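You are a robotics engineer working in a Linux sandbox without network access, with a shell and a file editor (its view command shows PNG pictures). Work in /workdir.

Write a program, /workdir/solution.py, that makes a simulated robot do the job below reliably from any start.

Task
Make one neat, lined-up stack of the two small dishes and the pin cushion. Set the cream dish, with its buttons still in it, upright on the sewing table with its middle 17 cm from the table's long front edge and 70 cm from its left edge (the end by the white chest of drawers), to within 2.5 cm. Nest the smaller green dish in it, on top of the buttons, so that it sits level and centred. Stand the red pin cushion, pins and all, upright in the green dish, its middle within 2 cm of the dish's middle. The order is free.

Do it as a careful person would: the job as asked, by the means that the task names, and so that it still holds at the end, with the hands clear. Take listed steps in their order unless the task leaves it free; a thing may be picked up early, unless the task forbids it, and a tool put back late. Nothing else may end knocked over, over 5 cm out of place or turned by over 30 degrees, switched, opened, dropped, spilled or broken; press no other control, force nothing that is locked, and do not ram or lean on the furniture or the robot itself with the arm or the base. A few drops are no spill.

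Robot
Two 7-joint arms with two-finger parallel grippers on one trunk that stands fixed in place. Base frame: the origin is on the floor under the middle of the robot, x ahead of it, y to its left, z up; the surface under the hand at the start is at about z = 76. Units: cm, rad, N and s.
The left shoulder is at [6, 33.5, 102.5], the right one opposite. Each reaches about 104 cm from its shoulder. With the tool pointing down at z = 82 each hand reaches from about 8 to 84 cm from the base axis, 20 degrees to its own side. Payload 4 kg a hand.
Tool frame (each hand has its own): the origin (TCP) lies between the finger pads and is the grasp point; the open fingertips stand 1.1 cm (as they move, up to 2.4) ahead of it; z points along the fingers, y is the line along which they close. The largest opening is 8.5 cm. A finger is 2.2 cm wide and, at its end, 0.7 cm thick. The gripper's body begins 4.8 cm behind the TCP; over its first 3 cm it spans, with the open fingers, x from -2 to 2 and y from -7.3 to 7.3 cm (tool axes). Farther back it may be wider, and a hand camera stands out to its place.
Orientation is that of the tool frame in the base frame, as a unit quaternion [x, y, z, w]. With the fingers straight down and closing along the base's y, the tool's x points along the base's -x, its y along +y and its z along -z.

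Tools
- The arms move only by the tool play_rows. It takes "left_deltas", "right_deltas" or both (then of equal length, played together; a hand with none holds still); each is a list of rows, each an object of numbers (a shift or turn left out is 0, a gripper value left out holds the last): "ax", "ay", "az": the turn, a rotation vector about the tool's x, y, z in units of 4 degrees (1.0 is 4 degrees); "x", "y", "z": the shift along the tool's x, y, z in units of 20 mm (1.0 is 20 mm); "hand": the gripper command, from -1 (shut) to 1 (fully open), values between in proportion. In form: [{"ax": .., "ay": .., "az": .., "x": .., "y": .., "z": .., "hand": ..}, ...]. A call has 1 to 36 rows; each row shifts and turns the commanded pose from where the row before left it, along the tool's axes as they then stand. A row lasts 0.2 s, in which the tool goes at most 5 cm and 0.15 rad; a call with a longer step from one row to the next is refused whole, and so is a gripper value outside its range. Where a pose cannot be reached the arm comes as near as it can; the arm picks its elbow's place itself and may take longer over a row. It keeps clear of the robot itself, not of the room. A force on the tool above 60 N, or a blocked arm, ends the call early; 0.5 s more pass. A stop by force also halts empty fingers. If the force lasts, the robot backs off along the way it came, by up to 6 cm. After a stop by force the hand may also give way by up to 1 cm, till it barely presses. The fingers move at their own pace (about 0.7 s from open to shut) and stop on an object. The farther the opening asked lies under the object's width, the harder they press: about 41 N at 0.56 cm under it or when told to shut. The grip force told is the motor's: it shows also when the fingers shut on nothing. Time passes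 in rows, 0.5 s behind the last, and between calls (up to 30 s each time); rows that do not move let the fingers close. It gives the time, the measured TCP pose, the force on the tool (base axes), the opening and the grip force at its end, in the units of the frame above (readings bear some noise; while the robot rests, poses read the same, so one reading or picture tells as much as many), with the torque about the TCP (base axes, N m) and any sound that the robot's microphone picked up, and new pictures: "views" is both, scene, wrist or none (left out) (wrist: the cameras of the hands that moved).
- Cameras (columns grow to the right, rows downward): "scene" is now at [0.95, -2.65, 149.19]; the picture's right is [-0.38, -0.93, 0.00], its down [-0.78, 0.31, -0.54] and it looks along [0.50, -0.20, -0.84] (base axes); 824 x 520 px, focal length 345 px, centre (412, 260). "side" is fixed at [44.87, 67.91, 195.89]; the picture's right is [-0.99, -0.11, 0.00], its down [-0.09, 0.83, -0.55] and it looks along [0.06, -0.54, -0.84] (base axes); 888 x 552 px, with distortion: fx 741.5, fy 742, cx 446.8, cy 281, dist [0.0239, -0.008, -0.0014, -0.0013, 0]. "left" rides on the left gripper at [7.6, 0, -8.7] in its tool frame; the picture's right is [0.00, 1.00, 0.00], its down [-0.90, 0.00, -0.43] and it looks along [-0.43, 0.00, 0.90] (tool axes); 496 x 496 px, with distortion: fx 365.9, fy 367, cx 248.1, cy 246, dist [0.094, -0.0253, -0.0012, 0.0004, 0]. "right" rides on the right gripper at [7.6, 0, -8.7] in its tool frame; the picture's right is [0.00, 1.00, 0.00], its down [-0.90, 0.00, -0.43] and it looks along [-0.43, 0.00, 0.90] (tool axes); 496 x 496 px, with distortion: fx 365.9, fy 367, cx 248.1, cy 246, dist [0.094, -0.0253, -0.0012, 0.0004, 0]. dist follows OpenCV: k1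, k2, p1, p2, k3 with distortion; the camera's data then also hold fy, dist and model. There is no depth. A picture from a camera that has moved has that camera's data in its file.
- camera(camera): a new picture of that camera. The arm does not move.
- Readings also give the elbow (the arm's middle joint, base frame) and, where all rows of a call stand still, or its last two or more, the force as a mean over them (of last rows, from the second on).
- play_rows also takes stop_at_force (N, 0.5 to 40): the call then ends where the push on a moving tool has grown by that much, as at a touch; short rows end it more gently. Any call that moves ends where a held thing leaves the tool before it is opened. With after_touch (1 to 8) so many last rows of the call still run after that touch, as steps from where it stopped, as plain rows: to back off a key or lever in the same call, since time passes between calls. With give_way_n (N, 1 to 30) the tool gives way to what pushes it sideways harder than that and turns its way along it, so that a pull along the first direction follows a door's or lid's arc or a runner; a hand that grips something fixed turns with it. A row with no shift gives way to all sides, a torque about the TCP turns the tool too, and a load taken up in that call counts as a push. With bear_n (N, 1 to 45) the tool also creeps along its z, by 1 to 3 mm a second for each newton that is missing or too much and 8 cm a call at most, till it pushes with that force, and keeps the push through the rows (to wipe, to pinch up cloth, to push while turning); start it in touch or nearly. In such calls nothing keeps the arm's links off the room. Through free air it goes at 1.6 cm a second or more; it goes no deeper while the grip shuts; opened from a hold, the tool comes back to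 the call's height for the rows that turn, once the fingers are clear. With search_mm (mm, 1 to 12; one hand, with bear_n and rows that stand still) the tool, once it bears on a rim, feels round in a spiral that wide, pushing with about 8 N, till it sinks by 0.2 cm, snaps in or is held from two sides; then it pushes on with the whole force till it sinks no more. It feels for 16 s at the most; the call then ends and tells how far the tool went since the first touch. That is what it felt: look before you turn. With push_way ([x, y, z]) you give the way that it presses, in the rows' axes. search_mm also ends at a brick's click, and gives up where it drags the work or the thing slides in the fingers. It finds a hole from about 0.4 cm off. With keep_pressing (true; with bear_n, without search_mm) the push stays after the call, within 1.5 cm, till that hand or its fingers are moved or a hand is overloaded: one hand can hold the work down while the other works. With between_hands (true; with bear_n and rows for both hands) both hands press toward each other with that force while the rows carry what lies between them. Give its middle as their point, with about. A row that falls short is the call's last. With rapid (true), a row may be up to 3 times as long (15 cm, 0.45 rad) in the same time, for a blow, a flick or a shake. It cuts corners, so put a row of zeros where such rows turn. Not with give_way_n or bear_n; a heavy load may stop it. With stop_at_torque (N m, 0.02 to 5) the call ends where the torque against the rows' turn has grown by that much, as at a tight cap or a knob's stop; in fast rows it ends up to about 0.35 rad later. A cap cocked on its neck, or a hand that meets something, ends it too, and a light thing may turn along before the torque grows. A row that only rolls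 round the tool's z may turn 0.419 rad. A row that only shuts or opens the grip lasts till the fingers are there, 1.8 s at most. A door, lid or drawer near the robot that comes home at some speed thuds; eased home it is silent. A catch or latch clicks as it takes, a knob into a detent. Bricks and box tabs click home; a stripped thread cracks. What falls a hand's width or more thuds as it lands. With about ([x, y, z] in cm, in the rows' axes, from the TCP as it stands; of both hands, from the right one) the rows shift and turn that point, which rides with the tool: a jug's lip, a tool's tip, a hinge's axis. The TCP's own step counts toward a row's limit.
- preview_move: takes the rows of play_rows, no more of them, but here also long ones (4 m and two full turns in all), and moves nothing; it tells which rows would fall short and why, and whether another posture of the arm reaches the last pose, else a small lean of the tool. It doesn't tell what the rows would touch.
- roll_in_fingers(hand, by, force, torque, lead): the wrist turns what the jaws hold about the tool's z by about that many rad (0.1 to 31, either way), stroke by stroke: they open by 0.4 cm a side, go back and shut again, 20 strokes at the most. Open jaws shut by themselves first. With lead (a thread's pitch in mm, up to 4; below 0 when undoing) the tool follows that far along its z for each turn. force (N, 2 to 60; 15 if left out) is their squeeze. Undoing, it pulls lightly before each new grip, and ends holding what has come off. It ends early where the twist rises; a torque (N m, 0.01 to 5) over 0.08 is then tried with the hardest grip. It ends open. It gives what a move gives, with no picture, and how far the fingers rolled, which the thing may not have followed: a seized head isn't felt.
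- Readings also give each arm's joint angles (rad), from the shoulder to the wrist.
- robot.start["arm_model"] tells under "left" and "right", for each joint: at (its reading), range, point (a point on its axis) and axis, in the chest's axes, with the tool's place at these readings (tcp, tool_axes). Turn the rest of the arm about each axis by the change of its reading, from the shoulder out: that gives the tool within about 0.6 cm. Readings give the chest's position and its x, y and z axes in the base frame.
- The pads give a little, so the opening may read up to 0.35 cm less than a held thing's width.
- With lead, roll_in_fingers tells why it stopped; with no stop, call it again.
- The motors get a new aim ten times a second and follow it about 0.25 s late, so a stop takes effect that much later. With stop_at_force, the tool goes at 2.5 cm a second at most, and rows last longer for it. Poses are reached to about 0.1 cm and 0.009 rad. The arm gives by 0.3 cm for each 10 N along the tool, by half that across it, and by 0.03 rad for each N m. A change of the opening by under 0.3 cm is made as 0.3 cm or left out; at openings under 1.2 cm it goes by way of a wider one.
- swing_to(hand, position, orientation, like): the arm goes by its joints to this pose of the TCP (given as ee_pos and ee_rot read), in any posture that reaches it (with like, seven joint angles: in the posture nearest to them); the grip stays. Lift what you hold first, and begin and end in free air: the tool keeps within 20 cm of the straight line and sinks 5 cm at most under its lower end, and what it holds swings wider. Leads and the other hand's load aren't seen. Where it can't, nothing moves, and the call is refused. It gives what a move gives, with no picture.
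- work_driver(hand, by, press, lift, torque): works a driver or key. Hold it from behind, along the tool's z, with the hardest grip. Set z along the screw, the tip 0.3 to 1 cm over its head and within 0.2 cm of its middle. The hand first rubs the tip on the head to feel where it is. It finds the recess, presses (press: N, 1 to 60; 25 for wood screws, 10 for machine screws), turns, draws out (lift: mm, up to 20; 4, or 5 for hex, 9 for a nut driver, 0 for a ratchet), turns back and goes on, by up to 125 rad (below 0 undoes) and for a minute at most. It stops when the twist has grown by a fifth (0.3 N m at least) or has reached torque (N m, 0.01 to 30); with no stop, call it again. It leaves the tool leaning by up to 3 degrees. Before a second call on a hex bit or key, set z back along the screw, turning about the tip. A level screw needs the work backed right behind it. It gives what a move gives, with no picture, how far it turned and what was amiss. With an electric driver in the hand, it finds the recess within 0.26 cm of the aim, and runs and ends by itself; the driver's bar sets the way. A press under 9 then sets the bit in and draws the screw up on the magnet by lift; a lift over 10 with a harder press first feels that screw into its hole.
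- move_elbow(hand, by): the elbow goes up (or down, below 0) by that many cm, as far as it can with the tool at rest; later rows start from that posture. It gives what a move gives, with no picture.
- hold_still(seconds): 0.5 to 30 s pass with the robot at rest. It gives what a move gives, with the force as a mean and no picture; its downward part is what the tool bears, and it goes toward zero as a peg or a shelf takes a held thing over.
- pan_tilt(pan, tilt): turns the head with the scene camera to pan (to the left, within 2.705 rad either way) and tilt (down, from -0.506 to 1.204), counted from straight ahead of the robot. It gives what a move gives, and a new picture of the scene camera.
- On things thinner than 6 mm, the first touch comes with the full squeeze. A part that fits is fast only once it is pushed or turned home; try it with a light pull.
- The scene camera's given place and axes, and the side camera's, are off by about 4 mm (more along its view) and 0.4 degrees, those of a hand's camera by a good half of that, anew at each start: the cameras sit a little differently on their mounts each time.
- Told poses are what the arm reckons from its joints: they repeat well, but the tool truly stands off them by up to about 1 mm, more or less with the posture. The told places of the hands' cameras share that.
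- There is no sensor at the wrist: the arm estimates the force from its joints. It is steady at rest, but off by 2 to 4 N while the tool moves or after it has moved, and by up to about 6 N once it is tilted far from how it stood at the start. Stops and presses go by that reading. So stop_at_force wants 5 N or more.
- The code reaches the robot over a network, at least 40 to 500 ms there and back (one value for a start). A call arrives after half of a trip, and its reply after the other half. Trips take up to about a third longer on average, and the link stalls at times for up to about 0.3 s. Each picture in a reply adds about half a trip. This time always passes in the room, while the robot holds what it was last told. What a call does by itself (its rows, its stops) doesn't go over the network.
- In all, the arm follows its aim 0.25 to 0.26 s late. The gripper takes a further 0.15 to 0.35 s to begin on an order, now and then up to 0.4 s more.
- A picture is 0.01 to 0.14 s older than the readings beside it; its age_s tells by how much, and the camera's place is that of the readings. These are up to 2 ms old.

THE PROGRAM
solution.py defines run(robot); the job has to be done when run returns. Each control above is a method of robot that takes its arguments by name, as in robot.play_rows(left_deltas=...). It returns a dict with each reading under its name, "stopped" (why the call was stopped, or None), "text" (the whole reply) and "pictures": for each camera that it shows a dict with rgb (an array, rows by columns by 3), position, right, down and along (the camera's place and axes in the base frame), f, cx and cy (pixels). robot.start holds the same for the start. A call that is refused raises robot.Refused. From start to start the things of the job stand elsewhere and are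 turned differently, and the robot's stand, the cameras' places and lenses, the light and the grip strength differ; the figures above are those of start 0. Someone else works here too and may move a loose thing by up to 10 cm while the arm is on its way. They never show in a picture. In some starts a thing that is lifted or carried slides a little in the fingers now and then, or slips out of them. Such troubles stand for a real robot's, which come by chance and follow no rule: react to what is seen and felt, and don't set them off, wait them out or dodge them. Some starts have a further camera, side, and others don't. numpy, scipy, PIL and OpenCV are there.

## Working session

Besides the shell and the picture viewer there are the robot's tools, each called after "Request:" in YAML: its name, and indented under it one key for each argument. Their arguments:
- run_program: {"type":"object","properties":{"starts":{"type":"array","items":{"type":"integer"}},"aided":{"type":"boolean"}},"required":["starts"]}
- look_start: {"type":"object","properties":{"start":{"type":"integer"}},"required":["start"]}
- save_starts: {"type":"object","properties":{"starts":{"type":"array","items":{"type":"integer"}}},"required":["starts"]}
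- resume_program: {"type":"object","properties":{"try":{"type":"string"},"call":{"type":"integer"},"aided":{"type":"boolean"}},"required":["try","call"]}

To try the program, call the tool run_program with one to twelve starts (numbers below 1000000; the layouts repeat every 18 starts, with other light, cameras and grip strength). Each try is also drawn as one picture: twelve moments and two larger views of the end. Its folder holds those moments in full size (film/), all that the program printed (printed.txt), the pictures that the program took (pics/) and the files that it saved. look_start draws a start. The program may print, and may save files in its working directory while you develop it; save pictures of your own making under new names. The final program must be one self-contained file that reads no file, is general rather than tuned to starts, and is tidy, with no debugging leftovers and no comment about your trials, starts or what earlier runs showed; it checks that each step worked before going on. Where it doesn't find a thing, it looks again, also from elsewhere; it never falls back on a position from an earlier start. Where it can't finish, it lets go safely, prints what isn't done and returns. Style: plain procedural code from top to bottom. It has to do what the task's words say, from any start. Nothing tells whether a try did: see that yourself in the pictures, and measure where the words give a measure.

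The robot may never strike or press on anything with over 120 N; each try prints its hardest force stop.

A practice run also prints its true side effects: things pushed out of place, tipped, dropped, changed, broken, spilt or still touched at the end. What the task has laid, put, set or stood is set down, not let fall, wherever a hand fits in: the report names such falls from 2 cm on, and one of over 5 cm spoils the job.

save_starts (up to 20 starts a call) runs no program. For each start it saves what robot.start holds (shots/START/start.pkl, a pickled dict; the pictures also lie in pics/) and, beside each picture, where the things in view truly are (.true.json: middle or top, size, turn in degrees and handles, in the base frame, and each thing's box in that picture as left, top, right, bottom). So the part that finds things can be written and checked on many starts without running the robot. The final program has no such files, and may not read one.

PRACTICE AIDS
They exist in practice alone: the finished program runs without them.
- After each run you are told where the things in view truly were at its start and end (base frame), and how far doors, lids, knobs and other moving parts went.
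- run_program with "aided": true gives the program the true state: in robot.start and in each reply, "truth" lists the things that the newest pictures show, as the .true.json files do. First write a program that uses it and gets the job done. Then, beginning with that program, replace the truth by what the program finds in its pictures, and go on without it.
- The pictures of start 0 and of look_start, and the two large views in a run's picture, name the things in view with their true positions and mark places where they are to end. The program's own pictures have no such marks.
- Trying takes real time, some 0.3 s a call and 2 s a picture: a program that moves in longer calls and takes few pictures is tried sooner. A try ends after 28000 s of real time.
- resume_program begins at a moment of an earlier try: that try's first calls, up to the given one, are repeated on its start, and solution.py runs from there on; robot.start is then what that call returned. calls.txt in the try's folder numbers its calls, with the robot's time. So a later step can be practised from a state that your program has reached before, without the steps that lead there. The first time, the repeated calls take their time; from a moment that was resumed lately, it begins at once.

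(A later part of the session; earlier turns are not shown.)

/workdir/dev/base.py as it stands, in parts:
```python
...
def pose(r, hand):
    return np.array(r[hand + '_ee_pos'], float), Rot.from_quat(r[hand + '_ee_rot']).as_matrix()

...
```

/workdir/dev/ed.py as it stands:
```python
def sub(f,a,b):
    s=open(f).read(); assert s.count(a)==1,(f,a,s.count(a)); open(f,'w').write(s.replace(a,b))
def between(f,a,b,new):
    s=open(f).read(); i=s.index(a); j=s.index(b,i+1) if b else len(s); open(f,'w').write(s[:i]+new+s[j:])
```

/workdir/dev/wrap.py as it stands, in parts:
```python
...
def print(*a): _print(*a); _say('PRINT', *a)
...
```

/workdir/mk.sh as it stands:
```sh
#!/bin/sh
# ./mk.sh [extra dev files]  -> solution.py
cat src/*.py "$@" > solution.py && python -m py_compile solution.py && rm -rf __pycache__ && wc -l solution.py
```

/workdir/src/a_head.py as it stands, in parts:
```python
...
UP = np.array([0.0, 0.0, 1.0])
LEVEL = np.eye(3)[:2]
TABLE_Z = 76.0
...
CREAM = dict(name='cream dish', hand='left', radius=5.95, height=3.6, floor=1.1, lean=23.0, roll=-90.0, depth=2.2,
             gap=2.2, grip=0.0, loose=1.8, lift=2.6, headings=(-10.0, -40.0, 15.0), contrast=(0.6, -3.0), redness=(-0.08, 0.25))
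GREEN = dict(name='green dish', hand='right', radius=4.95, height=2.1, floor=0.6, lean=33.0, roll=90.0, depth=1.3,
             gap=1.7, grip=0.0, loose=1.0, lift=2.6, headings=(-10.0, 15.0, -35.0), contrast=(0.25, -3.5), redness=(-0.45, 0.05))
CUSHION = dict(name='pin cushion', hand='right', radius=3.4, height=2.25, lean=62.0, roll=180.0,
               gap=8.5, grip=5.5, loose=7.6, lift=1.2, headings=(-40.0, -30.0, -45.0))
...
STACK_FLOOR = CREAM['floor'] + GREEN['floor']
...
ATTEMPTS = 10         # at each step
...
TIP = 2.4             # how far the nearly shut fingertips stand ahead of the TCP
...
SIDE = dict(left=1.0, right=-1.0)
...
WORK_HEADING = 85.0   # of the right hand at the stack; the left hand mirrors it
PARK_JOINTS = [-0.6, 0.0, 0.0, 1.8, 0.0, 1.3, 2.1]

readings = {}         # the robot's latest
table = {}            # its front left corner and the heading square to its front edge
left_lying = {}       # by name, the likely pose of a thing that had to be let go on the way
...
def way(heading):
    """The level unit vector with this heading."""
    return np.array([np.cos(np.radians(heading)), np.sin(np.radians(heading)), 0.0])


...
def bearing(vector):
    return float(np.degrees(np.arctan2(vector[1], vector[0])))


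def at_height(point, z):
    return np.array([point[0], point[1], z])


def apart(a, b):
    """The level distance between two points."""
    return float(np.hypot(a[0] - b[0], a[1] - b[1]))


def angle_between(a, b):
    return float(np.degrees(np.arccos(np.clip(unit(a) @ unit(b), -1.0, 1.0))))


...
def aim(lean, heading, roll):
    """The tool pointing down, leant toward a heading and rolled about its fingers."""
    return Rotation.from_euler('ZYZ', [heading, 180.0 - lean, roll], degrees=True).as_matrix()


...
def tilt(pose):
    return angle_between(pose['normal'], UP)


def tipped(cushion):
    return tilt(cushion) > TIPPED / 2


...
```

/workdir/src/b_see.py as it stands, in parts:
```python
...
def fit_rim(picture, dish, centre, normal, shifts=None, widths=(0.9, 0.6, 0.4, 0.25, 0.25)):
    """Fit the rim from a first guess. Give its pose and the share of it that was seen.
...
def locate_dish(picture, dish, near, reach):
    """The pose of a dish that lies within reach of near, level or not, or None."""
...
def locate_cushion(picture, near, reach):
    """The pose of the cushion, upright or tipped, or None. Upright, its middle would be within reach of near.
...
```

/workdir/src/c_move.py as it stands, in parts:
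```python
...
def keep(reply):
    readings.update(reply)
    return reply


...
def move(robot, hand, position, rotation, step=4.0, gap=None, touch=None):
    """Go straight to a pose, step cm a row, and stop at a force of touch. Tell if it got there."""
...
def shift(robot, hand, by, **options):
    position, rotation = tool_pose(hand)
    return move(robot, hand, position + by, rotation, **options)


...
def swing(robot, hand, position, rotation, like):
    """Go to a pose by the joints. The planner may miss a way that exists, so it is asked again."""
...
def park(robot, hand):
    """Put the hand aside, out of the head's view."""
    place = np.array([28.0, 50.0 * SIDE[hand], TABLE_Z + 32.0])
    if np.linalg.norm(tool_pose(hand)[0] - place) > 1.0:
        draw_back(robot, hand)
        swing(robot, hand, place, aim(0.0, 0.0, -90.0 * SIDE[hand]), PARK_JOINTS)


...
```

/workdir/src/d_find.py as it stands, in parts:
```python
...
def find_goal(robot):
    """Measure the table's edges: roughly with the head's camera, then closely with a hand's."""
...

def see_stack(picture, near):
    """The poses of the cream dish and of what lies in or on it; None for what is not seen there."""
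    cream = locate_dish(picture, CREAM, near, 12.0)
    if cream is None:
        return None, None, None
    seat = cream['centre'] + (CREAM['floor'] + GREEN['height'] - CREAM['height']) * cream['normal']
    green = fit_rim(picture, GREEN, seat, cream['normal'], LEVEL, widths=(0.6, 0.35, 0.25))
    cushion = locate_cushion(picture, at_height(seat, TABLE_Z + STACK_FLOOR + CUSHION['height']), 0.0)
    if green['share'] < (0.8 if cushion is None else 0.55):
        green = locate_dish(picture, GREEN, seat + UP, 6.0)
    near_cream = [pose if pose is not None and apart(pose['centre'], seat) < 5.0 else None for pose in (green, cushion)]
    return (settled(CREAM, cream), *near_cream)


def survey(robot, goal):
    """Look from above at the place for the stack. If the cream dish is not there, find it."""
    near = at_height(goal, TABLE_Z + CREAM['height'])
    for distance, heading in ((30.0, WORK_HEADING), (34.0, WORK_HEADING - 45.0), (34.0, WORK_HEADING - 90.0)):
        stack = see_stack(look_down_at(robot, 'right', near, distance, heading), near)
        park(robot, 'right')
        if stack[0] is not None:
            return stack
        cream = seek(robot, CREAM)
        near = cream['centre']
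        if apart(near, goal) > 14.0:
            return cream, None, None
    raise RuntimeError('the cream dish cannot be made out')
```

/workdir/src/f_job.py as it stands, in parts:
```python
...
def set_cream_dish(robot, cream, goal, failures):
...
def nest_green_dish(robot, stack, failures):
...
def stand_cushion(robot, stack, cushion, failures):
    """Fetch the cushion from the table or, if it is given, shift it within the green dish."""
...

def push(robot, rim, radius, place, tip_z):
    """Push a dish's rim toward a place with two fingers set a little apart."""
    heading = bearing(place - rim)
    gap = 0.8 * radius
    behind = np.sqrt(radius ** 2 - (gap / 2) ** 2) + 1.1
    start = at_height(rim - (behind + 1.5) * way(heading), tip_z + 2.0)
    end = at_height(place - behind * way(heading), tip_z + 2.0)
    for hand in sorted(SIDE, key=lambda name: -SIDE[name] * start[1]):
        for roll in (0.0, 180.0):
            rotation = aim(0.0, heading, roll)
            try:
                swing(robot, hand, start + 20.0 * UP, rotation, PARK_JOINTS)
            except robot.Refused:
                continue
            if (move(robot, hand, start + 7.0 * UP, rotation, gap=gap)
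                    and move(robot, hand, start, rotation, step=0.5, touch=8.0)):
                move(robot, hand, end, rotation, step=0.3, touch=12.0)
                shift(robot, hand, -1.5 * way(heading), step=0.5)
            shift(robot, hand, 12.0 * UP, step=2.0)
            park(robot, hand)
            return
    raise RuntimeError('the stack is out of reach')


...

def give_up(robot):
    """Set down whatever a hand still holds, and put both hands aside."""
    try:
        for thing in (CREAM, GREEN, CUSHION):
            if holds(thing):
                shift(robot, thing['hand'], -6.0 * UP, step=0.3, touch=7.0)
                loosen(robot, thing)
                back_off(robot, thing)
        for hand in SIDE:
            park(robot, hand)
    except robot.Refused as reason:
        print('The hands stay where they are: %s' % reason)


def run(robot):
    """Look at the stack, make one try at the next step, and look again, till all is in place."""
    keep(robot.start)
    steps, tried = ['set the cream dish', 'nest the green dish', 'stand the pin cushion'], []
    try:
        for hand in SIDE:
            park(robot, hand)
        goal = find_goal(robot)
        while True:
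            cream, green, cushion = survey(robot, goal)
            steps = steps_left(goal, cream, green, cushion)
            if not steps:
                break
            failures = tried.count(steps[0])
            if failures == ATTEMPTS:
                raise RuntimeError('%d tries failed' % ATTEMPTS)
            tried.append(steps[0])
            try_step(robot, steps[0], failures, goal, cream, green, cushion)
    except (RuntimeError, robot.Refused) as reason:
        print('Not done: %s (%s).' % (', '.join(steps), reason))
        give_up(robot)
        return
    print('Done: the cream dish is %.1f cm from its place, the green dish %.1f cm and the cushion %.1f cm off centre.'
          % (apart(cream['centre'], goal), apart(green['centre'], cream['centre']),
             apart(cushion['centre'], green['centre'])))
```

```bash
cd /workdir; cat > /tmp/e.py <<'EOF'
exec(open('dev/ed.py').read())
between('src/d_find.py', 'def see_stack(', 'def survey(', '''def see_stack(picture, near):
    """The poses of the cream dish and of what lies in or on it; None for what is not seen there."""
    cream = locate_dish(picture, CREAM, near, 12.0)
    if cream is None:
        return None, None, None
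    seat = cream['centre'] + (CREAM['floor'] + GREEN['height'] - CREAM['height']) * cream['normal']
    cushion = locate_cushion(picture, at_height(seat, TABLE_Z + STACK_FLOOR + CUSHION['height']), 0.0)
    green = fit_rim(picture, GREEN, seat, cream['normal'], LEVEL, widths=(0.6, 0.35, 0.25))
    if green['share'] > (0.8 if cushion is None else 0.55):
        green = fit_rim(picture, GREEN, green['centre'], cream['normal'], widths=(0.35, 0.25, 0.25))
    else:
        green = locate_dish(picture, GREEN, seat + UP, 6.0)
    green, cushion = (pose if pose and apart(pose['centre'], seat) < 5.0 else None for pose in (green, cushion))
    return cream, green, cushion


''')
between('src/f_job.py', 'def push(', 'def give_up(', '''def level_green_dish(robot, cream, green):
    """Rub the green dish down gently on its high side, so that a button that rides on others slips off them."""
    rotation = aim(0.0, WORK_HEADING, GREEN['roll'])
    spot = at_height(cream['centre'] - 1.5 * way(bearing(green['normal'])), TABLE_Z + STACK_FLOOR + TIP)
    if move(robot, 'right', spot + 7.0 * UP, rotation, gap=0.0):
        move(robot, 'right', spot - 0.5 * UP, rotation, step=0.3, touch=6.0)
        circles = 0.25 * np.array([way(angle) for angle in range(0, 3 * 360, 40)])
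        keep(robot.play_rows(right_deltas=[dict(x=x, y=y) for x, y, _ in circles.tolist()], bear_n=8.0))
        shift(robot, 'right', 6.0 * UP, step=1.0)
    park(robot, 'right')


def push_stack(robot, stack, goal):
    """Push the cream dish to its place with two fingers set a little apart."""
    heading, gap = bearing(goal - stack), 0.8 * CREAM['radius']
    behind = np.sqrt(CREAM['radius'] ** 2 - (gap / 2) ** 2) + 1.1
    end = at_height(goal - behind * way(heading), TABLE_Z + CREAM['height'] + 1.2)
    start = at_height(stack - (behind + 1.5) * way(heading), end[2])
    for hand in sorted(SIDE, key=lambda name: -SIDE[name] * start[1]):
        for roll in (0.0, 180.0):
            rotation = aim(0.0, heading, roll)
            try:
                swing(robot, hand, start + 20.0 * UP, rotation, PARK_JOINTS)
            except robot.Refused:
                continue
            if (move(robot, hand, start + 7.0 * UP, rotation, gap=gap)
                    and move(robot, hand, start, rotation, step=0.5, touch=8.0)):
                move(robot, hand, end, rotation, step=0.3, touch=12.0)
                shift(robot, hand, -1.5 * way(heading), step=0.5)
            shift(robot, hand, 12.0 * UP, step=2.0)
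            park(robot, hand)
            return
    raise RuntimeError('the stack is out of reach')


def steps_left(goal, cream, green, cushion):
    """What is still to be done, in order."""
    steps = []
    if green is not None and (apart(green['centre'], cream['centre']) > 0.9
                              or angle_between(green['normal'], cream['normal']) > (4.5 if cushion else 3.0)):
        steps.append(LEVEL_GREEN)
    if apart(cream['centre'], goal) > 1.5 or tilt(cream) > 4.5:
        steps.append(SET_CREAM if green is None and cushion is None else PUSH_STACK)
    if green is None:
        steps.append(NEST_GREEN)
    if green is None or cushion is None or apart(cushion['centre'], green['centre']) > 1.7 or tipped(cushion):
        steps.append(STAND_CUSHION)
    return steps


def next_step(steps, tried, cushion):
    """The first of the steps that is worth a try, or None. A green dish that stays aslant does not hold up the rest."""
    for step in steps:
        if step == LEVEL_GREEN and (cushion is not None or tried.count(step) == 3):
            continue
        if tried.count(step) == ATTEMPTS:
            raise RuntimeError('%d tries failed' % ATTEMPTS)
        return step
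    return None


def try_step(robot, step, failures, goal, cream, green, cushion):
    if step == SET_CREAM:
        set_cream_dish(robot, cream, goal, failures)
    elif step == NEST_GREEN:
        nest_green_dish(robot, cream['centre'], failures)
    elif step == STAND_CUSHION:
        stand_cushion(robot, green['centre'], cushion, failures)
    elif step == LEVEL_GREEN:
        level_green_dish(robot, cream, green)
    else:
        push_stack(robot, cream['centre'], goal)


''')
between('src/f_job.py', 'def run(', None, '''def run(robot):
    """Look at the stack, make one try at the next step, and look again, till all is in place."""
    keep(robot.start)
    steps, tried = [SET_CREAM, NEST_GREEN, STAND_CUSHION], []
    try:
        for hand in SIDE:
            park(robot, hand)
        goal = find_goal(robot)
        while True:
            cream, green, cushion = survey(robot, goal)
            steps = steps_left(goal, cream, green, cushion)
            step = next_step(steps, tried, cushion)
            if step is None:
                break
            try_step(robot, step, tried.count(step), goal, cream, green, cushion)
            tried.append(step)
    except (RuntimeError, robot.Refused) as reason:
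        print('Stopping: %s.' % reason)
        give_up(robot)
    if steps:
        print('Not done: %s.' % ', '.join(steps))
    else:
        print('Done: the cream dish is %.1f cm from its place, the green dish %.1f cm and the cushion %.1f cm off centre.'
              % (apart(cream['centre'], goal), apart(green['centre'], cream['centre']),
                 apart(cushion['centre'], green['centre'])))
''')
sub('src/a_head.py', "\nreadings = {} ", """
SET_CREAM, NEST_GREEN, STAND_CUSHION = 'set the cream dish', 'nest the green dish', 'stand the pin cushion'
LEVEL_GREEN, PUSH_STACK = 'level the green dish', 'push the stack to its place'

readings = {} """)
EOF
python /tmp/e.py; ./mk.sh dev/wrap.py
```

```text
1147 solution.py
```

Request:
resume_program:
  try: "017_start4"
  call: 116
  aided: true

```text
start 4: the program ran to its end; ended at 312 s after 76 calls; force stops 0; side effects: none; picture: runs/020_start4/film.png
truly, at the start (base frame, cm): button dish middle [76.0, 19.0, 77.8], turned -90.0 degrees; sewing table top [33.5, -40.0, 76.0], turned -90.0 degrees; pin dish middle [67.5, -21.2, 77.1], turned -166.0 degrees; pin cushion middle [81.4, -23.5, 78.3], turned -90.0 degrees; needle air button middle [69.6, -34.0, 98.3], slid to -0.0 (shut 0.0, open 0.3); red tension dial middle [69.0, -47.2, 102.6], turned to -0.0 degrees (shut -60.0, open 60.0); needle bar middle [72.1, -38.8, 92.7], slid to 0.0 (shut 0.0, open 2.5); foot pressure dial middle [75.8, -29.3, 101.8], turned to -0.0 degrees (shut -60.0, open 60.0); green tension dial middle [69.0, -49.9, 102.6], turned to -0.0 degrees (shut -60.0, open 60.0); feed dog middle [72.0, -38.5, 86.9], slid to 0.0 (shut -0.3, open 0.3); presser foot middle [73.8, -38.6, 88.7], slid to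 -0.0 (shut -0.1, open 0.5); yellow tension dial middle [69.0, -52.5, 102.6], turned to -0.0 degrees (shut -60.0, open 60.0); pink thread middle [76.7, -39.5, 107.5]; woven swatch middle [54.0, -8.1, 76.1], its own corners [[47.4, -4.1, 76.1], [48.0, -12.6, 76.1], [60.5, -12.0, 76.1], [59.9, -3.6, 76.1]], 100% lying open; blue tension dial middle [69.0, -55.1, 102.6], turned to -0.0 degrees (shut -60.0, open 60.0); jersey swatch middle [54.0, 14.4, 76.0], its own corners [[47.5, 18.5, 76.0], [47.9, 10.0, 76.0], [60.4, 10.3, 76.0], [60.0, 18.8, 76.0]], 100% lying open
truly, at the end (base frame, cm): button dish middle [38.6, -0.1, 77.8], turned -164.0 degrees; sewing table top [33.5, -40.0, 76.0], turned -90.0 degrees; pin dish middle [38.5, -0.4, 78.1], turned -56.0 degrees; pin cushion middle [38.3, -0.4, 80.0], turned 38.0 degrees; green tension dial middle [69.0, -49.9, 102.6], turned to -0.0 degrees (shut -60.0, open 60.0); yellow tension dial middle [69.0, -52.5, 102.6], turned to -0.0 degrees (shut -60.0, open 60.0); red tension dial middle [69.0, -47.2, 102.6], turned to -0.0 degrees (shut -60.0, open 60.0); blue tension dial middle [69.0, -55.1, 102.6], turned to -0.0 degrees (shut -60.0, open 60.0); pedal middle [54.2, -70.0, 79.7], turned to -0.0 degrees (shut 0.0, open 12.0); front cover middle [61.7, -53.0, 78.6], turned to 90.0 degrees (shut 0.0, open 90.0)
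truly, parts that move: needle air button slides from 0 (shut) to 3 (open) mm: -0 at the start, -0 to -0 on the way, -0 at the end; red tension dial turns from -60 (shut) to 60 (open) degrees: -0 at the start, -0 to -0 on the way, -0 at the end; needle bar slides from 0 (shut) to 25 (open) mm: 0 at the start, 0 to 0 on the way, 0 at the end; foot pressure dial turns from -60 (shut) to 60 (open) degrees: -0 at the start, -0 to -0 on the way, -0 at the end; green tension dial turns from -60 (shut) to 60 (open) degrees: -0 at the start, -0 to -0 on the way, -0 at the end; feed dog slides from -3 (shut) to 3 (open) mm: 0 at the start, 0 to 0 on the way, 0 at the end; presser foot slides from -1 (shut) to 5 (open) mm: -0 at the start, -0 to -0 on the way, -0 at the end; yellow tension dial turns from -60 (shut) to 60 (open) degrees: -0 at the start, -0 to -0 on the way, -0 at the end
Done: the cream dish is 0.1 cm from its place, the green dish 0.2 cm and the cushion 0.1 cm off centre.
```

```bash
cd /workdir; python dev/dig.py '020_*'; grep "see_stack" runs/020_start4/trace.txt | cut -c1-250; grep "pic#" runs/020_start4/trace.txt | tail -1 | cut -c1-200; cat > dev/end.py <<'EOF'
"""end.py RUNGLOB : true end state from the last picture of aided runs"""
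import sys,glob,pickle,numpy as np
for d in sorted(glob.glob('/workdir/runs/'+sys.argv[1])):
    L=pickle.load(open(d+'/log.pkl','rb'))
    T={t['name']:t for t in L[0][1]['truth']}; g=np.array(T['sewing table']['top'][:2] if 'top' in T['sewing table'] else T['sewing table']['centre'][:2])+[4.5,40]
    E={t['name']:t for t in L[-1][1]['truth']}
    c,p,k=(E.get(n) for n in('button dish','pin dish','pin cushion'))
    f=lambda a,b:np.hypot(*(np.array(a[:2])-b[:2]))
    try: print(d.split('/')[-1],'cream %.1f t%d green %.1f z%.1f t%d cushion %.1f z%.1f t%d'%(f(c['centre'],g),c['tilt'],f(p['centre'],np.array(c['centre'])),p['centre'][2],p['tilt'],f(k['centre'],np.array(p['centre'])),k['centre'][2],k['tilt']))
    except Exception as e: print(d,e)
EOF
python dev/end.py '018_*'
```

```text
020_start4 e0.95 e1.00 goal [38.17 -0.20] 15>level the 17 STOP(level_green_dish) 19 NA(level_green_dish) 25>stand the 76>)
      see_stack -> ({centre=[37.87 -0.14 79.86] normal=[-0.01 -0.00 1.00] share=1.00}, {centre=[37.84 -0.15 79.51] normal=[-0.00 0.06 1.00] share=1.00}, None)
      see_stack -> ({centre=[38.29 -0.19 79.85] normal=[-0.01 -0.01 1.00] share=1.00}, {centre=[38.43 -0.44 79.12] normal=[-0.02 0.00 1.00] share=1.00}, None)
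      see_stack -> ({centre=[38.28 -0.20 79.89] normal=[-0.02 -0.01 1.00] share=0.90}, {centre=[38.25 -0.41 79.37] normal=[-0.01 0.01 1.00] share=0.92}, {centre=[38.39 -0.35 79.95] normal=[0.00 0.00 1.00] score=0.44})
75 pic#27 right T:button dish [38.6, -0.1, 77.8] t0 T:pin dish [38.5, -0.4, 78.1] t0 T:pin cushion [38.3, -0.4, 80.0] t0
018_start0 cream 0.3 t0 green 0.3 z78.2 t0 cushion 0.6 z80.0 t0
018_start13 cream 0.4 t0 green 0.3 z78.2 t0 cushion 0.1 z80.0 t0
018_start5 cream 0.3 t0 green 0.3 z78.2 t0 cushion 0.6 z80.0 t0
018_start6 cream 0.2 t0 green 0.2 z78.2 t0 cushion 0.3 z80.0 t0
```

Request:
run_program:
  starts: [22,23,24,25,26,27,28,29]
  aided: true

```text
start 22: the program ran to its end; ended at 232 s after 141 calls; force stops 0; side effects: none; picture: runs/021_start22/film.png
truly, at the start (base frame, cm): button dish middle [76.0, 19.0, 77.8], turned -90.0 degrees; sewing table top [33.5, -40.0, 76.0], turned -90.0 degrees; pin dish middle [67.5, -21.2, 77.1], turned -166.0 degrees; pin cushion middle [81.4, -23.5, 78.3], turned -90.0 degrees; needle air button middle [69.6, -34.0, 98.3], slid to -0.0 (shut 0.0, open 0.3); foot pressure dial middle [75.8, -29.3, 101.8], turned to -0.0 degrees (shut -60.0, open 60.0); red tension dial middle [69.0, -47.2, 102.6], turned to -0.0 degrees (shut -60.0, open 60.0); needle bar middle [72.1, -38.8, 92.7], slid to 0.0 (shut 0.0, open 2.5); pink thread middle [76.7, -39.5, 107.5]; green tension dial middle [69.0, -49.9, 102.6], turned to -0.0 degrees (shut -60.0, open 60.0); feed dog middle [72.0, -38.5, 86.9], slid to 0.0 (shut -0.3, open 0.3); yellow tension dial middle [69.0, -52.5, 102.6], turned to -0.0 degrees (shut -60.0, open 60.0); presser foot middle [73.8, -38.6, 88.7], slid to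 -0.0 (shut -0.1, open 0.5); blue tension dial middle [69.0, -55.1, 102.6], turned to -0.0 degrees (shut -60.0, open 60.0); woven swatch middle [54.0, -8.1, 76.1], its own corners [[47.4, -4.1, 76.1], [48.0, -12.6, 76.1], [60.5, -12.0, 76.1], [59.9, -3.6, 76.1]], 100% lying open; serger middle [79.5, -50.2, 100.5], turned -90.0 degrees
truly, at the end (base frame, cm): button dish middle [38.5, -0.6, 77.8], turned -173.0 degrees; sewing table top [33.5, -40.0, 76.0], turned -90.0 degrees; pin dish middle [38.6, -0.9, 78.2], turned -75.0 degrees; pin cushion middle [38.7, -0.5, 80.0], turned 35.0 degrees; green tension dial middle [69.0, -49.9, 102.6], turned to -0.0 degrees (shut -60.0, open 60.0); yellow tension dial middle [69.0, -52.5, 102.6], turned to -0.0 degrees (shut -60.0, open 60.0); red tension dial middle [69.0, -47.2, 102.6], turned to -0.0 degrees (shut -60.0, open 60.0); blue tension dial middle [69.0, -55.1, 102.6], turned to -0.0 degrees (shut -60.0, open 60.0); pedal middle [54.2, -70.0, 79.7], turned to -0.0 degrees (shut 0.0, open 12.0); front cover middle [61.7, -53.0, 78.6], turned to 90.0 degrees (shut 0.0, open 90.0)
truly, parts that move: needle air button slides from 0 (shut) to 3 (open) mm: -0 at the start, -0 to -0 on the way, -0 at the end; foot pressure dial turns from -60 (shut) to 60 (open) degrees: -0 at the start, -0 to -0 on the way, -0 at the end; red tension dial turns from -60 (shut) to 60 (open) degrees: -0 at the start, -0 to -0 on the way, -0 at the end; needle bar slides from 0 (shut) to 25 (open) mm: 0 at the start, 0 to 0 on the way, 0 at the end; green tension dial turns from -60 (shut) to 60 (open) degrees: -0 at the start, -0 to -0 on the way, -0 at the end; feed dog slides from -3 (shut) to 3 (open) mm: 0 at the start, 0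 to 0 on the way, 0 at the end; yellow tension dial turns from -60 (shut) to 60 (open) degrees: -0 at the start, -0 to -0 on the way, -0 at the end; presser foot slides from -1 (shut) to 5 (open) mm: -0 at the start, -0 to -0 on the way, -0 at the end
Done: the cream dish is 0.4 cm from its place, the green dish 0.3 cm and the cushion 0.5 cm off centre.

start 23: the program ran to its end; ended at 233 s after 143 calls; force stops 0; side effects: none; picture: runs/021_start23/film.png
truly, at the start (base frame, cm): button dish middle [86.0, 19.0, 77.8], turned -90.0 degrees; sewing table top [43.5, -40.0, 76.0], turned -90.0 degrees; pin dish middle [77.6, -17.0, 77.1], turned 57.0 degrees; pin cushion middle [91.4, -23.4, 78.3], turned -90.0 degrees; fabric offcut middle [64.5, 22.2, 76.1], its own corners [[59.7, 23.2, 76.1], [60.1, 20.8, 76.1], [69.3, 21.3, 76.1], [68.8, 23.8, 76.1]], 100% lying open; fabric offcut middle [64.4, 26.1, 76.1], its own corners [[60.0, 28.3, 76.1], [59.8, 25.9, 76.1], [68.8, 24.1, 76.1], [69.0, 26.5, 76.1]], 100% lying open; jersey swatch middle [64.0, 14.4, 76.0], its own corners [[57.5, 18.5, 76.0], [57.9, 10.0, 76.0], [70.4, 10.4, 76.0], [70.0, 18.8, 76.0]], 100% lying open; woven swatch middle [64.5, 3.4, 76.1], its own corners [[58.6, 8.3, 76.1], [57.9, -0.1, 76.1], [70.3, -1.5, 76.1], [71.0, 6.9, 76.1]], 100% lying open; tailors chalk middle [75.2, 19.6, 76.3], turned -60.0 degrees; tailors chalk middle [75.3, 13.5, 76.3], turned -90.0 degrees; woven swatch middle [64.0, -8.1, 76.1], its own corners [[57.4, -4.1, 76.1], [58.0, -12.6, 76.1], [70.5, -12.0, 76.1], [69.9, -3.6, 76.1]], 100% lying open; needle air button middle [79.6, -34.0, 98.3], slid to -0.0 (shut 0.0, open 0.3); tweezers middle [73.8, -2.0, 76.4], turned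 -90.0 degrees; tweezer leg middle [73.2, -1.2, 76.4], turned to -0.0 degrees (shut 0.0, open 5.0); lint brush middle [77.1, 1.9, 76.5], turned -85.0 degrees; button middle [83.8, 18.3, 76.9], turned 110.0 degrees
truly, at the end (base frame, cm): button dish middle [48.2, -0.2, 77.8], turned -168.0 degrees; sewing table top [43.5, -40.0, 76.0], turned -90.0 degrees; pin dish middle [48.2, -0.1, 78.2], turned 150.0 degrees; pin cushion middle [48.2, 0.5, 80.0], turned 36.0 degrees
truly, parts that move: needle air button slides from 0 (shut) to 3 (open) mm: -0 at the start, -0 to -0 on the way, -0 at the end; tweezer leg turns from 0 (shut) to 5 (open) degrees: -0 at the start, -0 to -0 on the way, -0 at the end; foot pressure dial turns from -60 (shut) to 60 (open) degrees: -0 at the start, -0 to -0 on the way, -0 at the end; presser foot slides from -1 (shut) to 5 (open) mm: -0 at the start, -0 to -0 on the way, -0 at the end
Done: the cream dish is 0.1 cm from its place, the green dish 0.1 cm and the cushion 0.7 cm off centre.

start 24: the program ran to its end; ended at 316 s after 149 calls; force stops 0; side effects: none; picture: runs/021_start24/film.png
truly, at the start (base frame, cm): button dish middle [85.7, 16.6, 77.8], turned -97.0 degrees; sewing table top [43.5, -45.0, 76.0], turned -90.0 degrees; pin dish middle [79.2, -23.7, 77.1], turned 79.0 degrees; pin cushion middle [91.4, -28.5, 78.3], turned -90.0 degrees; needle air button middle [79.6, -39.0, 98.3], slid to -0.0 (shut 0.0, open 0.3); woven swatch middle [64.0, -13.1, 76.1], its own corners [[57.4, -9.1, 76.1], [58.0, -17.6, 76.1], [70.5, -17.0, 76.1], [69.9, -8.6, 76.1]], 100% lying open; red tension dial middle [79.0, -52.2, 102.6], turned to -0.0 degrees (shut -60.0, open 60.0);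 foot pressure dial middle [85.8, -34.3, 101.8], turned to -0.0 degrees (shut -60.0, open 60.0); green tension dial middle [79.0, -54.9, 102.6], turned to -0.0 degrees (shut -60.0, open 60.0); feed dog middle [82.0, -43.5, 86.9], slid to 0.0 (shut -0.3, open 0.3); presser foot middle [83.8, -43.6, 88.7], slid to -0.0 (shut -0.1, open 0.5); yellow tension dial middle [79.0, -57.5, 102.6], turned to -0.0 degrees (shut -60.0, open 60.0); pink thread middle [86.7, -44.5, 107.5]; blue tension dial middle [79.0, -60.1, 102.6], turned to -0.0 degrees (shut -60.0, open 60.0); front cover middle [71.7, -58.0, 78.6], turned to 90.0 degrees (shut 0.0, open 90.0); woven swatch middle [64.5, -1.6, 76.1], its own corners [[58.6, 3.3, 76.1], [57.9, -5.1, 76.1], [70.3, -6.5, 76.1], [71.0, 1.9, 76.1]], 100% lying open
truly, at the end (base frame, cm): button dish middle [47.9, -4.6, 77.8], turned -173.0 degrees; sewing table top [43.5, -45.0, 76.0], turned -90.0 degrees; pin dish middle [47.7, -4.5, 78.2], turned 179.0 degrees; pin cushion middle [47.3, -4.4, 80.0], turned 40.0 degrees
truly, parts that move: needle air button slides from 0 (shut) to 3 (open) mm: -0 at the start, -0 to -0 on the way, -0 at the end; red tension dial turns from -60 (shut) to 60 (open) degrees: -0 at the start, -0 to -0 on the way, -0 at the end; foot pressure dial turns from -60 (shut) to 60 (open) degrees: -0 at the start, -0 to -0 on the way, -0 at the end; green tension dial turns from -60 (shut) to 60 (open) degrees: -0 at the start, -0 to -0 on the way, -0 at the end; feed dog slides from -3 (shut) to 3 (open) mm: 0 at the start, 0 to 0 on the way, 0 at the end; presser foot slides from -1 (shut) to 5 (open) mm: -0 at the start, -0 to -0 on the way, -0 at the end; yellow tension dial turns from -60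 (shut) to 60 (open) degrees: -0 at the start, -0 to -0 on the way, -0 at the end; blue tension dial turns from -60 (shut) to 60 (open) degrees: -0 at the start, -0 to -0 on the way, -0 at the end
Done: the cream dish is 0.9 cm from its place, the green dish 0.2 cm and the cushion 0.3 cm off centre.

start 25: the program ran to its end; ended at 216 s after 141 calls; force stops 0; side effects: none; picture: runs/021_start25/film.png
truly, at the start (base frame, cm): button dish middle [74.9, 26.1, 77.8], turned -88.0 degrees; sewing table top [33.5, -35.0, 76.0], turned -90.0 degrees; pin dish middle [69.5, -7.8, 77.1], turned -90.0 degrees; pin cushion middle [81.4, -18.5, 78.3], turned -90.0 degrees; needle air button middle [69.6, -29.0, 98.3], slid to -0.0 (shut 0.0, open 0.3); foot pressure dial middle [75.8, -24.3, 101.8], turned to -0.0 degrees (shut -60.0, open 60.0); striped fabric middle [61.7, 53.6, 77.3], its own corners [[49.3, 68.1, 77.3], [49.7, 40.7, 77.5], [72.4, 39.9, 77.3], [72.1, 67.3, 77.3]], 100% lying open; wool pressing mat top [61.5, 54.0, 77.2], turned -90.0 degrees; red tension dial middle [69.0, -42.2, 102.6], turned to -0.0 degrees (shut -60.0, open 60.0); pink thread middle [76.7, -34.5, 107.5]; needle bar middle [72.1, -33.8, 92.7], slid to 0.0 (shut 0.0, open 2.5); woven swatch middle [54.0, -3.1, 76.1], its own corners [[47.4, 0.9, 76.1], [48.0, -7.6, 76.1], [60.5, -7.0, 76.1], [59.9, 1.4, 76.1]], 100% lying open; green tension dial middle [69.0, -44.9, 102.6], turned to -0.0 degrees (shut -60.0, open 60.0); feed dog middle [72.0, -33.5, 86.9], slid to 0.0 (shut -0.3, open 0.3); yellow tension dial middle [69.0, -47.5, 102.6], turned to -0.0 degrees (shut -60.0, open 60.0); presser foot middle [73.8, -33.6, 88.7], slid to -0.0 (shut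 -0.1, open 0.5)
truly, at the end (base frame, cm): button dish middle [38.6, 5.1, 77.8], turned -167.0 degrees; sewing table top [33.5, -35.0, 76.0], turned -90.0 degrees; pin dish middle [38.6, 4.8, 78.2], turned 5.0 degrees; pin cushion middle [38.6, 4.4, 80.0], turned 38.0 degrees; pedal middle [54.2, -65.0, 79.7], turned to -0.0 degrees (shut 0.0, open 12.0); blue tension dial middle [69.0, -50.1, 102.6], turned to -0.0 degrees (shut -60.0, open 60.0); yellow tension dial middle [69.0, -47.5, 102.6], turned to -0.0 degrees (shut -60.0, open 60.0); green tension dial middle [69.0, -44.9, 102.6], turned to -0.0 degrees (shut -60.0, open 60.0); red tension dial middle [69.0, -42.2, 102.6], turned to -0.0 degrees (shut -60.0, open 60.0); foot control middle [54.2, -65.0, 76.9], turned -90.0 degrees; front cover middle [61.7, -48.0, 78.6], turned to 90.0 degrees (shut 0.0, open 90.0)
truly, parts that move: needle air button slides from 0 (shut) to 3 (open) mm: -0 at the start, -0 to -0 on the way, -0 at the end; foot pressure dial turns from -60 (shut) to 60 (open) degrees: -0 at the start, -0 to -0 on the way, -0 at the end; red tension dial turns from -60 (shut) to 60 (open) degrees: -0 at the start, -0 to -0 on the way, -0 at the end; needle bar slides from 0 (shut) to 25 (open) mm: 0 at the start, 0 to 0 on the way, 0 at the end; green tension dial turns from -60 (shut) to 60 (open) degrees: -0 at the start, -0 to -0 on the way, -0 at the end; feed dog slides from -3 (shut) to 3 (open) mm: 0 at the start, 0 to 0 on the way, 0 at the end; yellow tension dial turns from -60 (shut) to 60 (open) degrees: -0 at the start, -0 to -0 on the way, -0 at the end; presser foot slides from -1 (shut) to 5 (open) mm: -0 at the start, -0 to -0 on the way, -0 at the end
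Done: the cream dish is 0.4 cm from its place, the green dish 0.3 cm and the cushion 0.4 cm off centre.

start 26: the program ran to its end; ended at 260 s after 141 calls; force stops 0; side effects: none; picture: runs/021_start26/film.png
truly, at the start (base frame, cm): button dish middle [76.0, 24.0, 77.8], turned -90.0 degrees; sewing table top [33.5, -35.0, 76.0], turned -90.0 degrees; pin dish middle [67.9, -11.1, 77.1], turned 69.0 degrees; pin cushion middle [81.4, -18.4, 78.3], turned -90.0 degrees; foot pressure dial middle [75.8, -24.3, 101.8], turned to -0.0 degrees (shut -60.0, open 60.0); needle bar middle [72.1, -33.8, 92.7], slid to 0.0 (shut 0.0, open 2.5); red tension dial middle [69.1, -42.2, 102.6], turned to -0.0 degrees (shut -60.0, open 60.0); green tension dial middle [69.1, -44.8, 102.6], turned to -0.0 degrees (shut -60.0, open 60.0); feed dog middle [72.0, -33.5, 86.9], slid to 0.0 (shut -0.3, open 0.3); pink thread middle [76.7, -34.5, 107.5]; presser foot middle [73.9, -33.6, 88.7], slid to -0.0 (shut -0.1, open 0.5); yellow tension dial middle [69.1, -47.5, 102.6], turned to -0.0 degrees (shut -60.0, open 60.0); fabric offcut middle [54.5, 27.2, 76.1], its own corners [[49.7, 28.2, 76.1], [50.1, 25.8, 76.1], [59.3, 26.3, 76.1], [58.8, 28.8, 76.1]], 100% lying open; fabric offcut middle [54.4, 31.1, 76.1], its own corners [[50.0, 33.3, 76.1], [49.8, 30.9, 76.1], [58.8, 29.1, 76.1], [59.0, 31.5, 76.1]], 100% lying open; jersey swatch middle [54.0, 19.4, 76.0], its own corners [[47.5, 23.5, 76.0], [47.9, 15.0, 76.0], [60.4, 15.4, 76.0], [60.0, 23.8, 76.0]], 100% lying open; white thread tail middle [77.9, -31.0, 87.2]
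truly, at the end (base frame, cm): button dish middle [37.9, 4.9, 77.8], turned -167.0 degrees; sewing table top [33.5, -35.0, 76.0], turned -90.0 degrees; pin dish middle [37.7, 4.9, 78.2], turned 171.0 degrees; pin cushion middle [37.4, 5.0, 80.0], turned 39.0 degrees; blue tension dial middle [69.1, -50.1, 102.6], turned to -0.0 degrees (shut -60.0, open 60.0); pedal middle [54.2, -65.0, 79.7], turned to -0.0 degrees (shut 0.0, open 12.0); yellow tension dial middle [69.1, -47.5, 102.6], turned to -0.0 degrees (shut -60.0, open 60.0); green tension dial middle [69.1, -44.8, 102.6], turned to -0.0 degrees (shut -60.0, open 60.0); red tension dial middle [69.1, -42.2, 102.6], turned to -0.0 degrees (shut -60.0, open 60.0); foot control middle [54.2, -65.0, 76.9], turned -90.0 degrees; front cover middle [61.7, -48.0, 78.6], turned to 90.0 degrees (shut 0.0, open 90.0)
truly, parts that move: foot pressure dial turns from -60 (shut) to 60 (open) degrees: -0 at the start, -0 to -0 on the way, -0 at the end; needle bar slides from 0 (shut) to 25 (open) mm: 0 at the start, 0 to 0 on the way, 0 at the end; red tension dial turns from -60 (shut) to 60 (open) degrees: -0 at the start, -0 to -0 on the way, -0 at the end; green tension dial turns from -60 (shut) to 60 (open) degrees: -0 at the start, -0 to -0 on the way, -0 at the end; feed dog slides from -3 (shut) to 3 (open) mm: 0 at the start, 0 to 0 on the way, 0 at the end; presser foot slides from -1 (shut) to 5 (open) mm: -0 at the start, -0 to -0 on the way, -0 at the end; yellow tension dial turns from -60 (shut) to 60 (open) degrees: -0 at the start, -0 to -0 on the way, -0 at the end; blue tension dial turns from -60 (shut) to 60 (open) degrees: -0 at the start, -0 to -0 on the way, -0 at the end
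Done: the cream dish is 0.4 cm from its place, the green dish 0.1 cm and the cushion 0.2 cm off centre.

start 27: the program ran to its end; ended at 232 s after 146 calls; force stops 0; side effects: none; picture: runs/021_start27/film.png
truly, at the start (base frame, cm): button dish middle [81.0, 19.0, 77.8], turned -90.0 degrees; sewing table top [38.5, -40.0, 76.0], turned -90.0 degrees; pin dish middle [72.9, -16.8, 77.1], turned 137.0 degrees; pin cushion middle [86.4, -23.5, 78.3], turned -90.0 degrees; fabric offcut middle [59.5, 22.2, 76.1], its own corners [[54.7, 23.2, 76.1], [55.1, 20.8, 76.1], [64.3, 21.3, 76.1], [63.8, 23.8, 76.1]], 100% lying open; fabric offcut middle [59.4, 26.1, 76.1], its own corners [[55.0, 28.3, 76.1], [54.8, 25.8, 76.1], [63.8, 24.0, 76.1], [64.0, 26.5, 76.1]], 100% lying open; jersey swatch middle [59.0, 14.4, 76.0], its own corners [[52.5, 18.5, 76.0], [52.9, 10.0, 76.0], [65.4, 10.3, 76.0], [65.0, 18.8, 76.0]], 100% lying open; tailors chalk middle [70.3, 19.6, 76.3], turned -60.0 degrees; woven swatch middle [59.5, 3.4, 76.1], its own corners [[53.6, 8.3, 76.1], [52.9, -0.1, 76.1], [65.3, -1.5, 76.1], [66.0, 6.9, 76.1]], 100% lying open; tailors chalk middle [70.3, 13.5, 76.3], turned -90.0 degrees; needle air button middle [74.6, -34.0, 98.3], slid to -0.0 (shut 0.0, open 0.3); woven swatch middle [59.0, -8.1, 76.1], its own corners [[52.4, -4.1, 76.1], [53.0, -12.6, 76.1], [65.5, -12.0, 76.1], [64.9, -3.6, 76.1]], 100% lying open; button middle [78.8, 18.3, 76.9], turned 110.0 degrees; foot pressure dial middle [80.8, -29.3, 101.8], turned to -0.0 degrees (shut -60.0, open 60.0); button middle [79.6, 20.9, 76.9], turned 60.0 degrees; tweezers middle [68.8, -2.0, 76.4], turned -90.0 degrees
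truly, at the end (base frame, cm): button dish middle [43.0, -0.2, 77.8], turned -164.0 degrees; sewing table top [38.5, -40.0, 76.0], turned -90.0 degrees; pin dish middle [43.0, -0.5, 78.2], turned -123.0 degrees; pin cushion middle [42.9, -0.6, 80.0], turned 37.0 degrees
truly, parts that move: needle air button slides from 0 (shut) to 3 (open) mm: -0 at the start, -0 to -0 on the way, -0 at the end; foot pressure dial turns from -60 (shut) to 60 (open) degrees: -0 at the start, -0 to -0 on the way, -0 at the end; red tension dial turns from -60 (shut) to 60 (open) degrees: -0 at the start, -0 to -0 on the way, -0 at the end; needle bar slides from 0 (shut) to 25 (open) mm: 0 at the start, 0 to 0 on the way, 0 at the end; green tension dial turns from -60 (shut) to 60 (open) degrees: -0 at the start, -0 to -0 on the way, -0 at the end; tweezer leg turns from 0 (shut) to 5 (open) degrees: -0 at the start, -0 to -0 on the way, -0 at the end
Done: the cream dish is 0.4 cm from its place, the green dish 0.2 cm and the cushion 0.2 cm off centre.

start 28: the program ran to its end; ended at 237 s after 145 calls; force stops 0; side effects: none; picture: runs/021_start28/film.png
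truly, at the start (base frame, cm): button dish middle [81.0, 14.0, 77.8], turned -90.0 degrees; sewing table top [38.5, -45.0, 76.0], turned -90.0 degrees; pin dish middle [75.8, -20.0, 77.1], turned 3.0 degrees; pin cushion middle [86.4, -28.5, 78.3], turned -90.0 degrees; woven swatch middle [59.0, -13.1, 76.1], its own corners [[52.4, -9.1, 76.1], [53.0, -17.6, 76.1], [65.5, -17.0, 76.1], [64.9, -8.6, 76.1]], 100% lying open; foot pressure dial middle [80.8, -34.3, 101.8], turned to -0.0 degrees (shut -60.0, open 60.0); red tension dial middle [74.0, -52.2, 102.6], turned to -0.0 degrees (shut -60.0, open 60.0); feed dog middle [77.0, -43.5, 86.9], slid to 0.0 (shut -0.3, open 0.3); woven swatch middle [59.5, -1.6, 76.1], its own corners [[53.6, 3.3, 76.1], [52.9, -5.1, 76.1], [65.3, -6.5, 76.1], [66.0, 1.9, 76.1]], 100% lying open; pink thread middle [81.7, -44.5, 107.5]; presser foot middle [78.8, -43.6, 88.7], slid to -0.0 (shut -0.1, open 0.5); tweezer leg middle [68.2, -6.2, 76.4], turned to -0.0 degrees (shut 0.0, open 5.0); green tension dial middle [74.0, -54.9, 102.6], turned to -0.0 degrees (shut -60.0, open 60.0); tweezers middle [68.8, -7.0, 76.4], turned -90.0 degrees; yellow tension dial middle [74.0, -57.5, 102.6], turned to -0.0 degrees (shut -60.0, open 60.0); white thread tail middle [82.9, -41.0, 87.2]
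truly, at the end (base frame, cm): button dish middle [43.2, -5.1, 77.8], turned -166.0 degrees; sewing table top [38.5, -45.0, 76.0], turned -90.0 degrees; pin dish middle [43.3, -5.0, 78.2], turned 94.0 degrees; pin cushion middle [43.6, -4.8, 80.0], turned 37.0 degrees
truly, parts that move: foot pressure dial turns from -60 (shut) to 60 (open) degrees: -0 at the start, -0 to -0 on the way, -0 at the end; red tension dial turns from -60 (shut) to 60 (open) degrees: -0 at the start, -0 to -0 on the way, -0 at the end; feed dog slides from -3 (shut) to 3 (open) mm: 0 at the start, 0 to 0 on the way, 0 at the end; presser foot slides from -1 (shut) to 5 (open) mm: -0 at the start, -0 to -0 on the way, -0 at the end; tweezer leg turns from 0 (shut) to 5 (open) degrees: -0 at the start, -0 to -0 on the way, -0 at the end; green tension dial turns from -60 (shut) to 60 (open) degrees: -0 at the start, -0 to -0 on the way, -0 at the end; yellow tension dial turns from -60 (shut) to 60 (open) degrees: -0 at the start, -0 to -0 on the way, -0 at the end; needle air button slides from 0 (shut) to 3 (open) mm: -0 at the start, -0 to -0 on the way, -0 at the end
Done: the cream dish is 0.2 cm from its place, the green dish 0.2 cm and the cushion 0.5 cm off centre.

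start 29: the program ran to its end; ended at 220 s after 142 calls; force stops 0; side effects: none; picture: runs/021_start29/film.png
truly, at the start (base frame, cm): button dish middle [81.0, 19.0, 77.8], turned -90.0 degrees; sewing table top [38.5, -40.0, 76.0], turned -90.0 degrees; pin dish middle [74.3, -17.8, 77.1], turned -110.0 degrees; pin cushion middle [86.4, -23.5, 78.3], turned -90.0 degrees; needle air button middle [74.6, -34.0, 98.3], slid to -0.0 (shut 0.0, open 0.3); foot pressure dial middle [80.8, -29.3, 101.8], turned to -0.0 degrees (shut -60.0, open 60.0); red tension dial middle [74.0, -47.2, 102.6], turned to -0.0 degrees (shut -60.0, open 60.0); needle bar middle [77.1, -38.8, 92.7], slid to 0.0 (shut 0.0, open 2.5); green tension dial middle [74.0, -49.9, 102.6], turned to -0.0 degrees (shut -60.0, open 60.0); pink thread middle [81.7, -39.5, 107.5]; yellow tension dial middle [74.0, -52.5, 102.6], turned to -0.0 degrees (shut -60.0, open 60.0); feed dog middle [77.0, -38.5, 86.9], slid to 0.0 (shut -0.3, open 0.3); woven swatch middle [59.0, -8.1, 76.1], its own corners [[52.4, -4.1, 76.1], [53.0, -12.6, 76.1], [65.5, -12.0, 76.1], [64.9, -3.6, 76.1]], 100% lying open; presser foot middle [78.8, -38.6, 88.7], slid to -0.0 (shut -0.1, open 0.5); blue tension dial middle [74.0, -55.1, 102.6], turned to -0.0 degrees (shut -60.0, open 60.0); white thread tail middle [82.9, -36.0, 87.2]
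truly, at the end (base frame, cm): button dish middle [42.9, -0.4, 77.8], turned -167.0 degrees; sewing table top [38.5, -40.0, 76.0], turned -90.0 degrees; pin dish middle [42.8, -0.3, 78.2], turned -12.0 degrees; pin cushion middle [42.7, 0.2, 80.0], turned 37.0 degrees
truly, parts that move: needle air button slides from 0 (shut) to 3 (open) mm: -0 at the start, -0 to -0 on the way, -0 at the end; foot pressure dial turns from -60 (shut) to 60 (open) degrees: -0 at the start, -0 to -0 on the way, -0 at the end; red tension dial turns from -60 (shut) to 60 (open) degrees: -0 at the start, -0 to -0 on the way, -0 at the end; needle bar slides from 0 (shut) to 25 (open) mm: 0 at the start, 0 to 0 on the way, 0 at the end; green tension dial turns from -60 (shut) to 60 (open) degrees: -0 at the start, -0 to -0 on the way, -0 at the end; yellow tension dial turns from -60 (shut) to 60 (open) degrees: -0 at the start, -0 to -0 on the way, -0 at the end; feed dog slides from -3 (shut) to 3 (open) mm: 0 at the start, 0 to 0 on the way, 0 at the end; presser foot slides from -1 (shut) to 5 (open) mm: -0 at the start, -0 to -0 on the way, -0 at the end
Done: the cream dish is 0.3 cm from its place, the green dish 0.1 cm and the cushion 0.6 cm off centre.
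```

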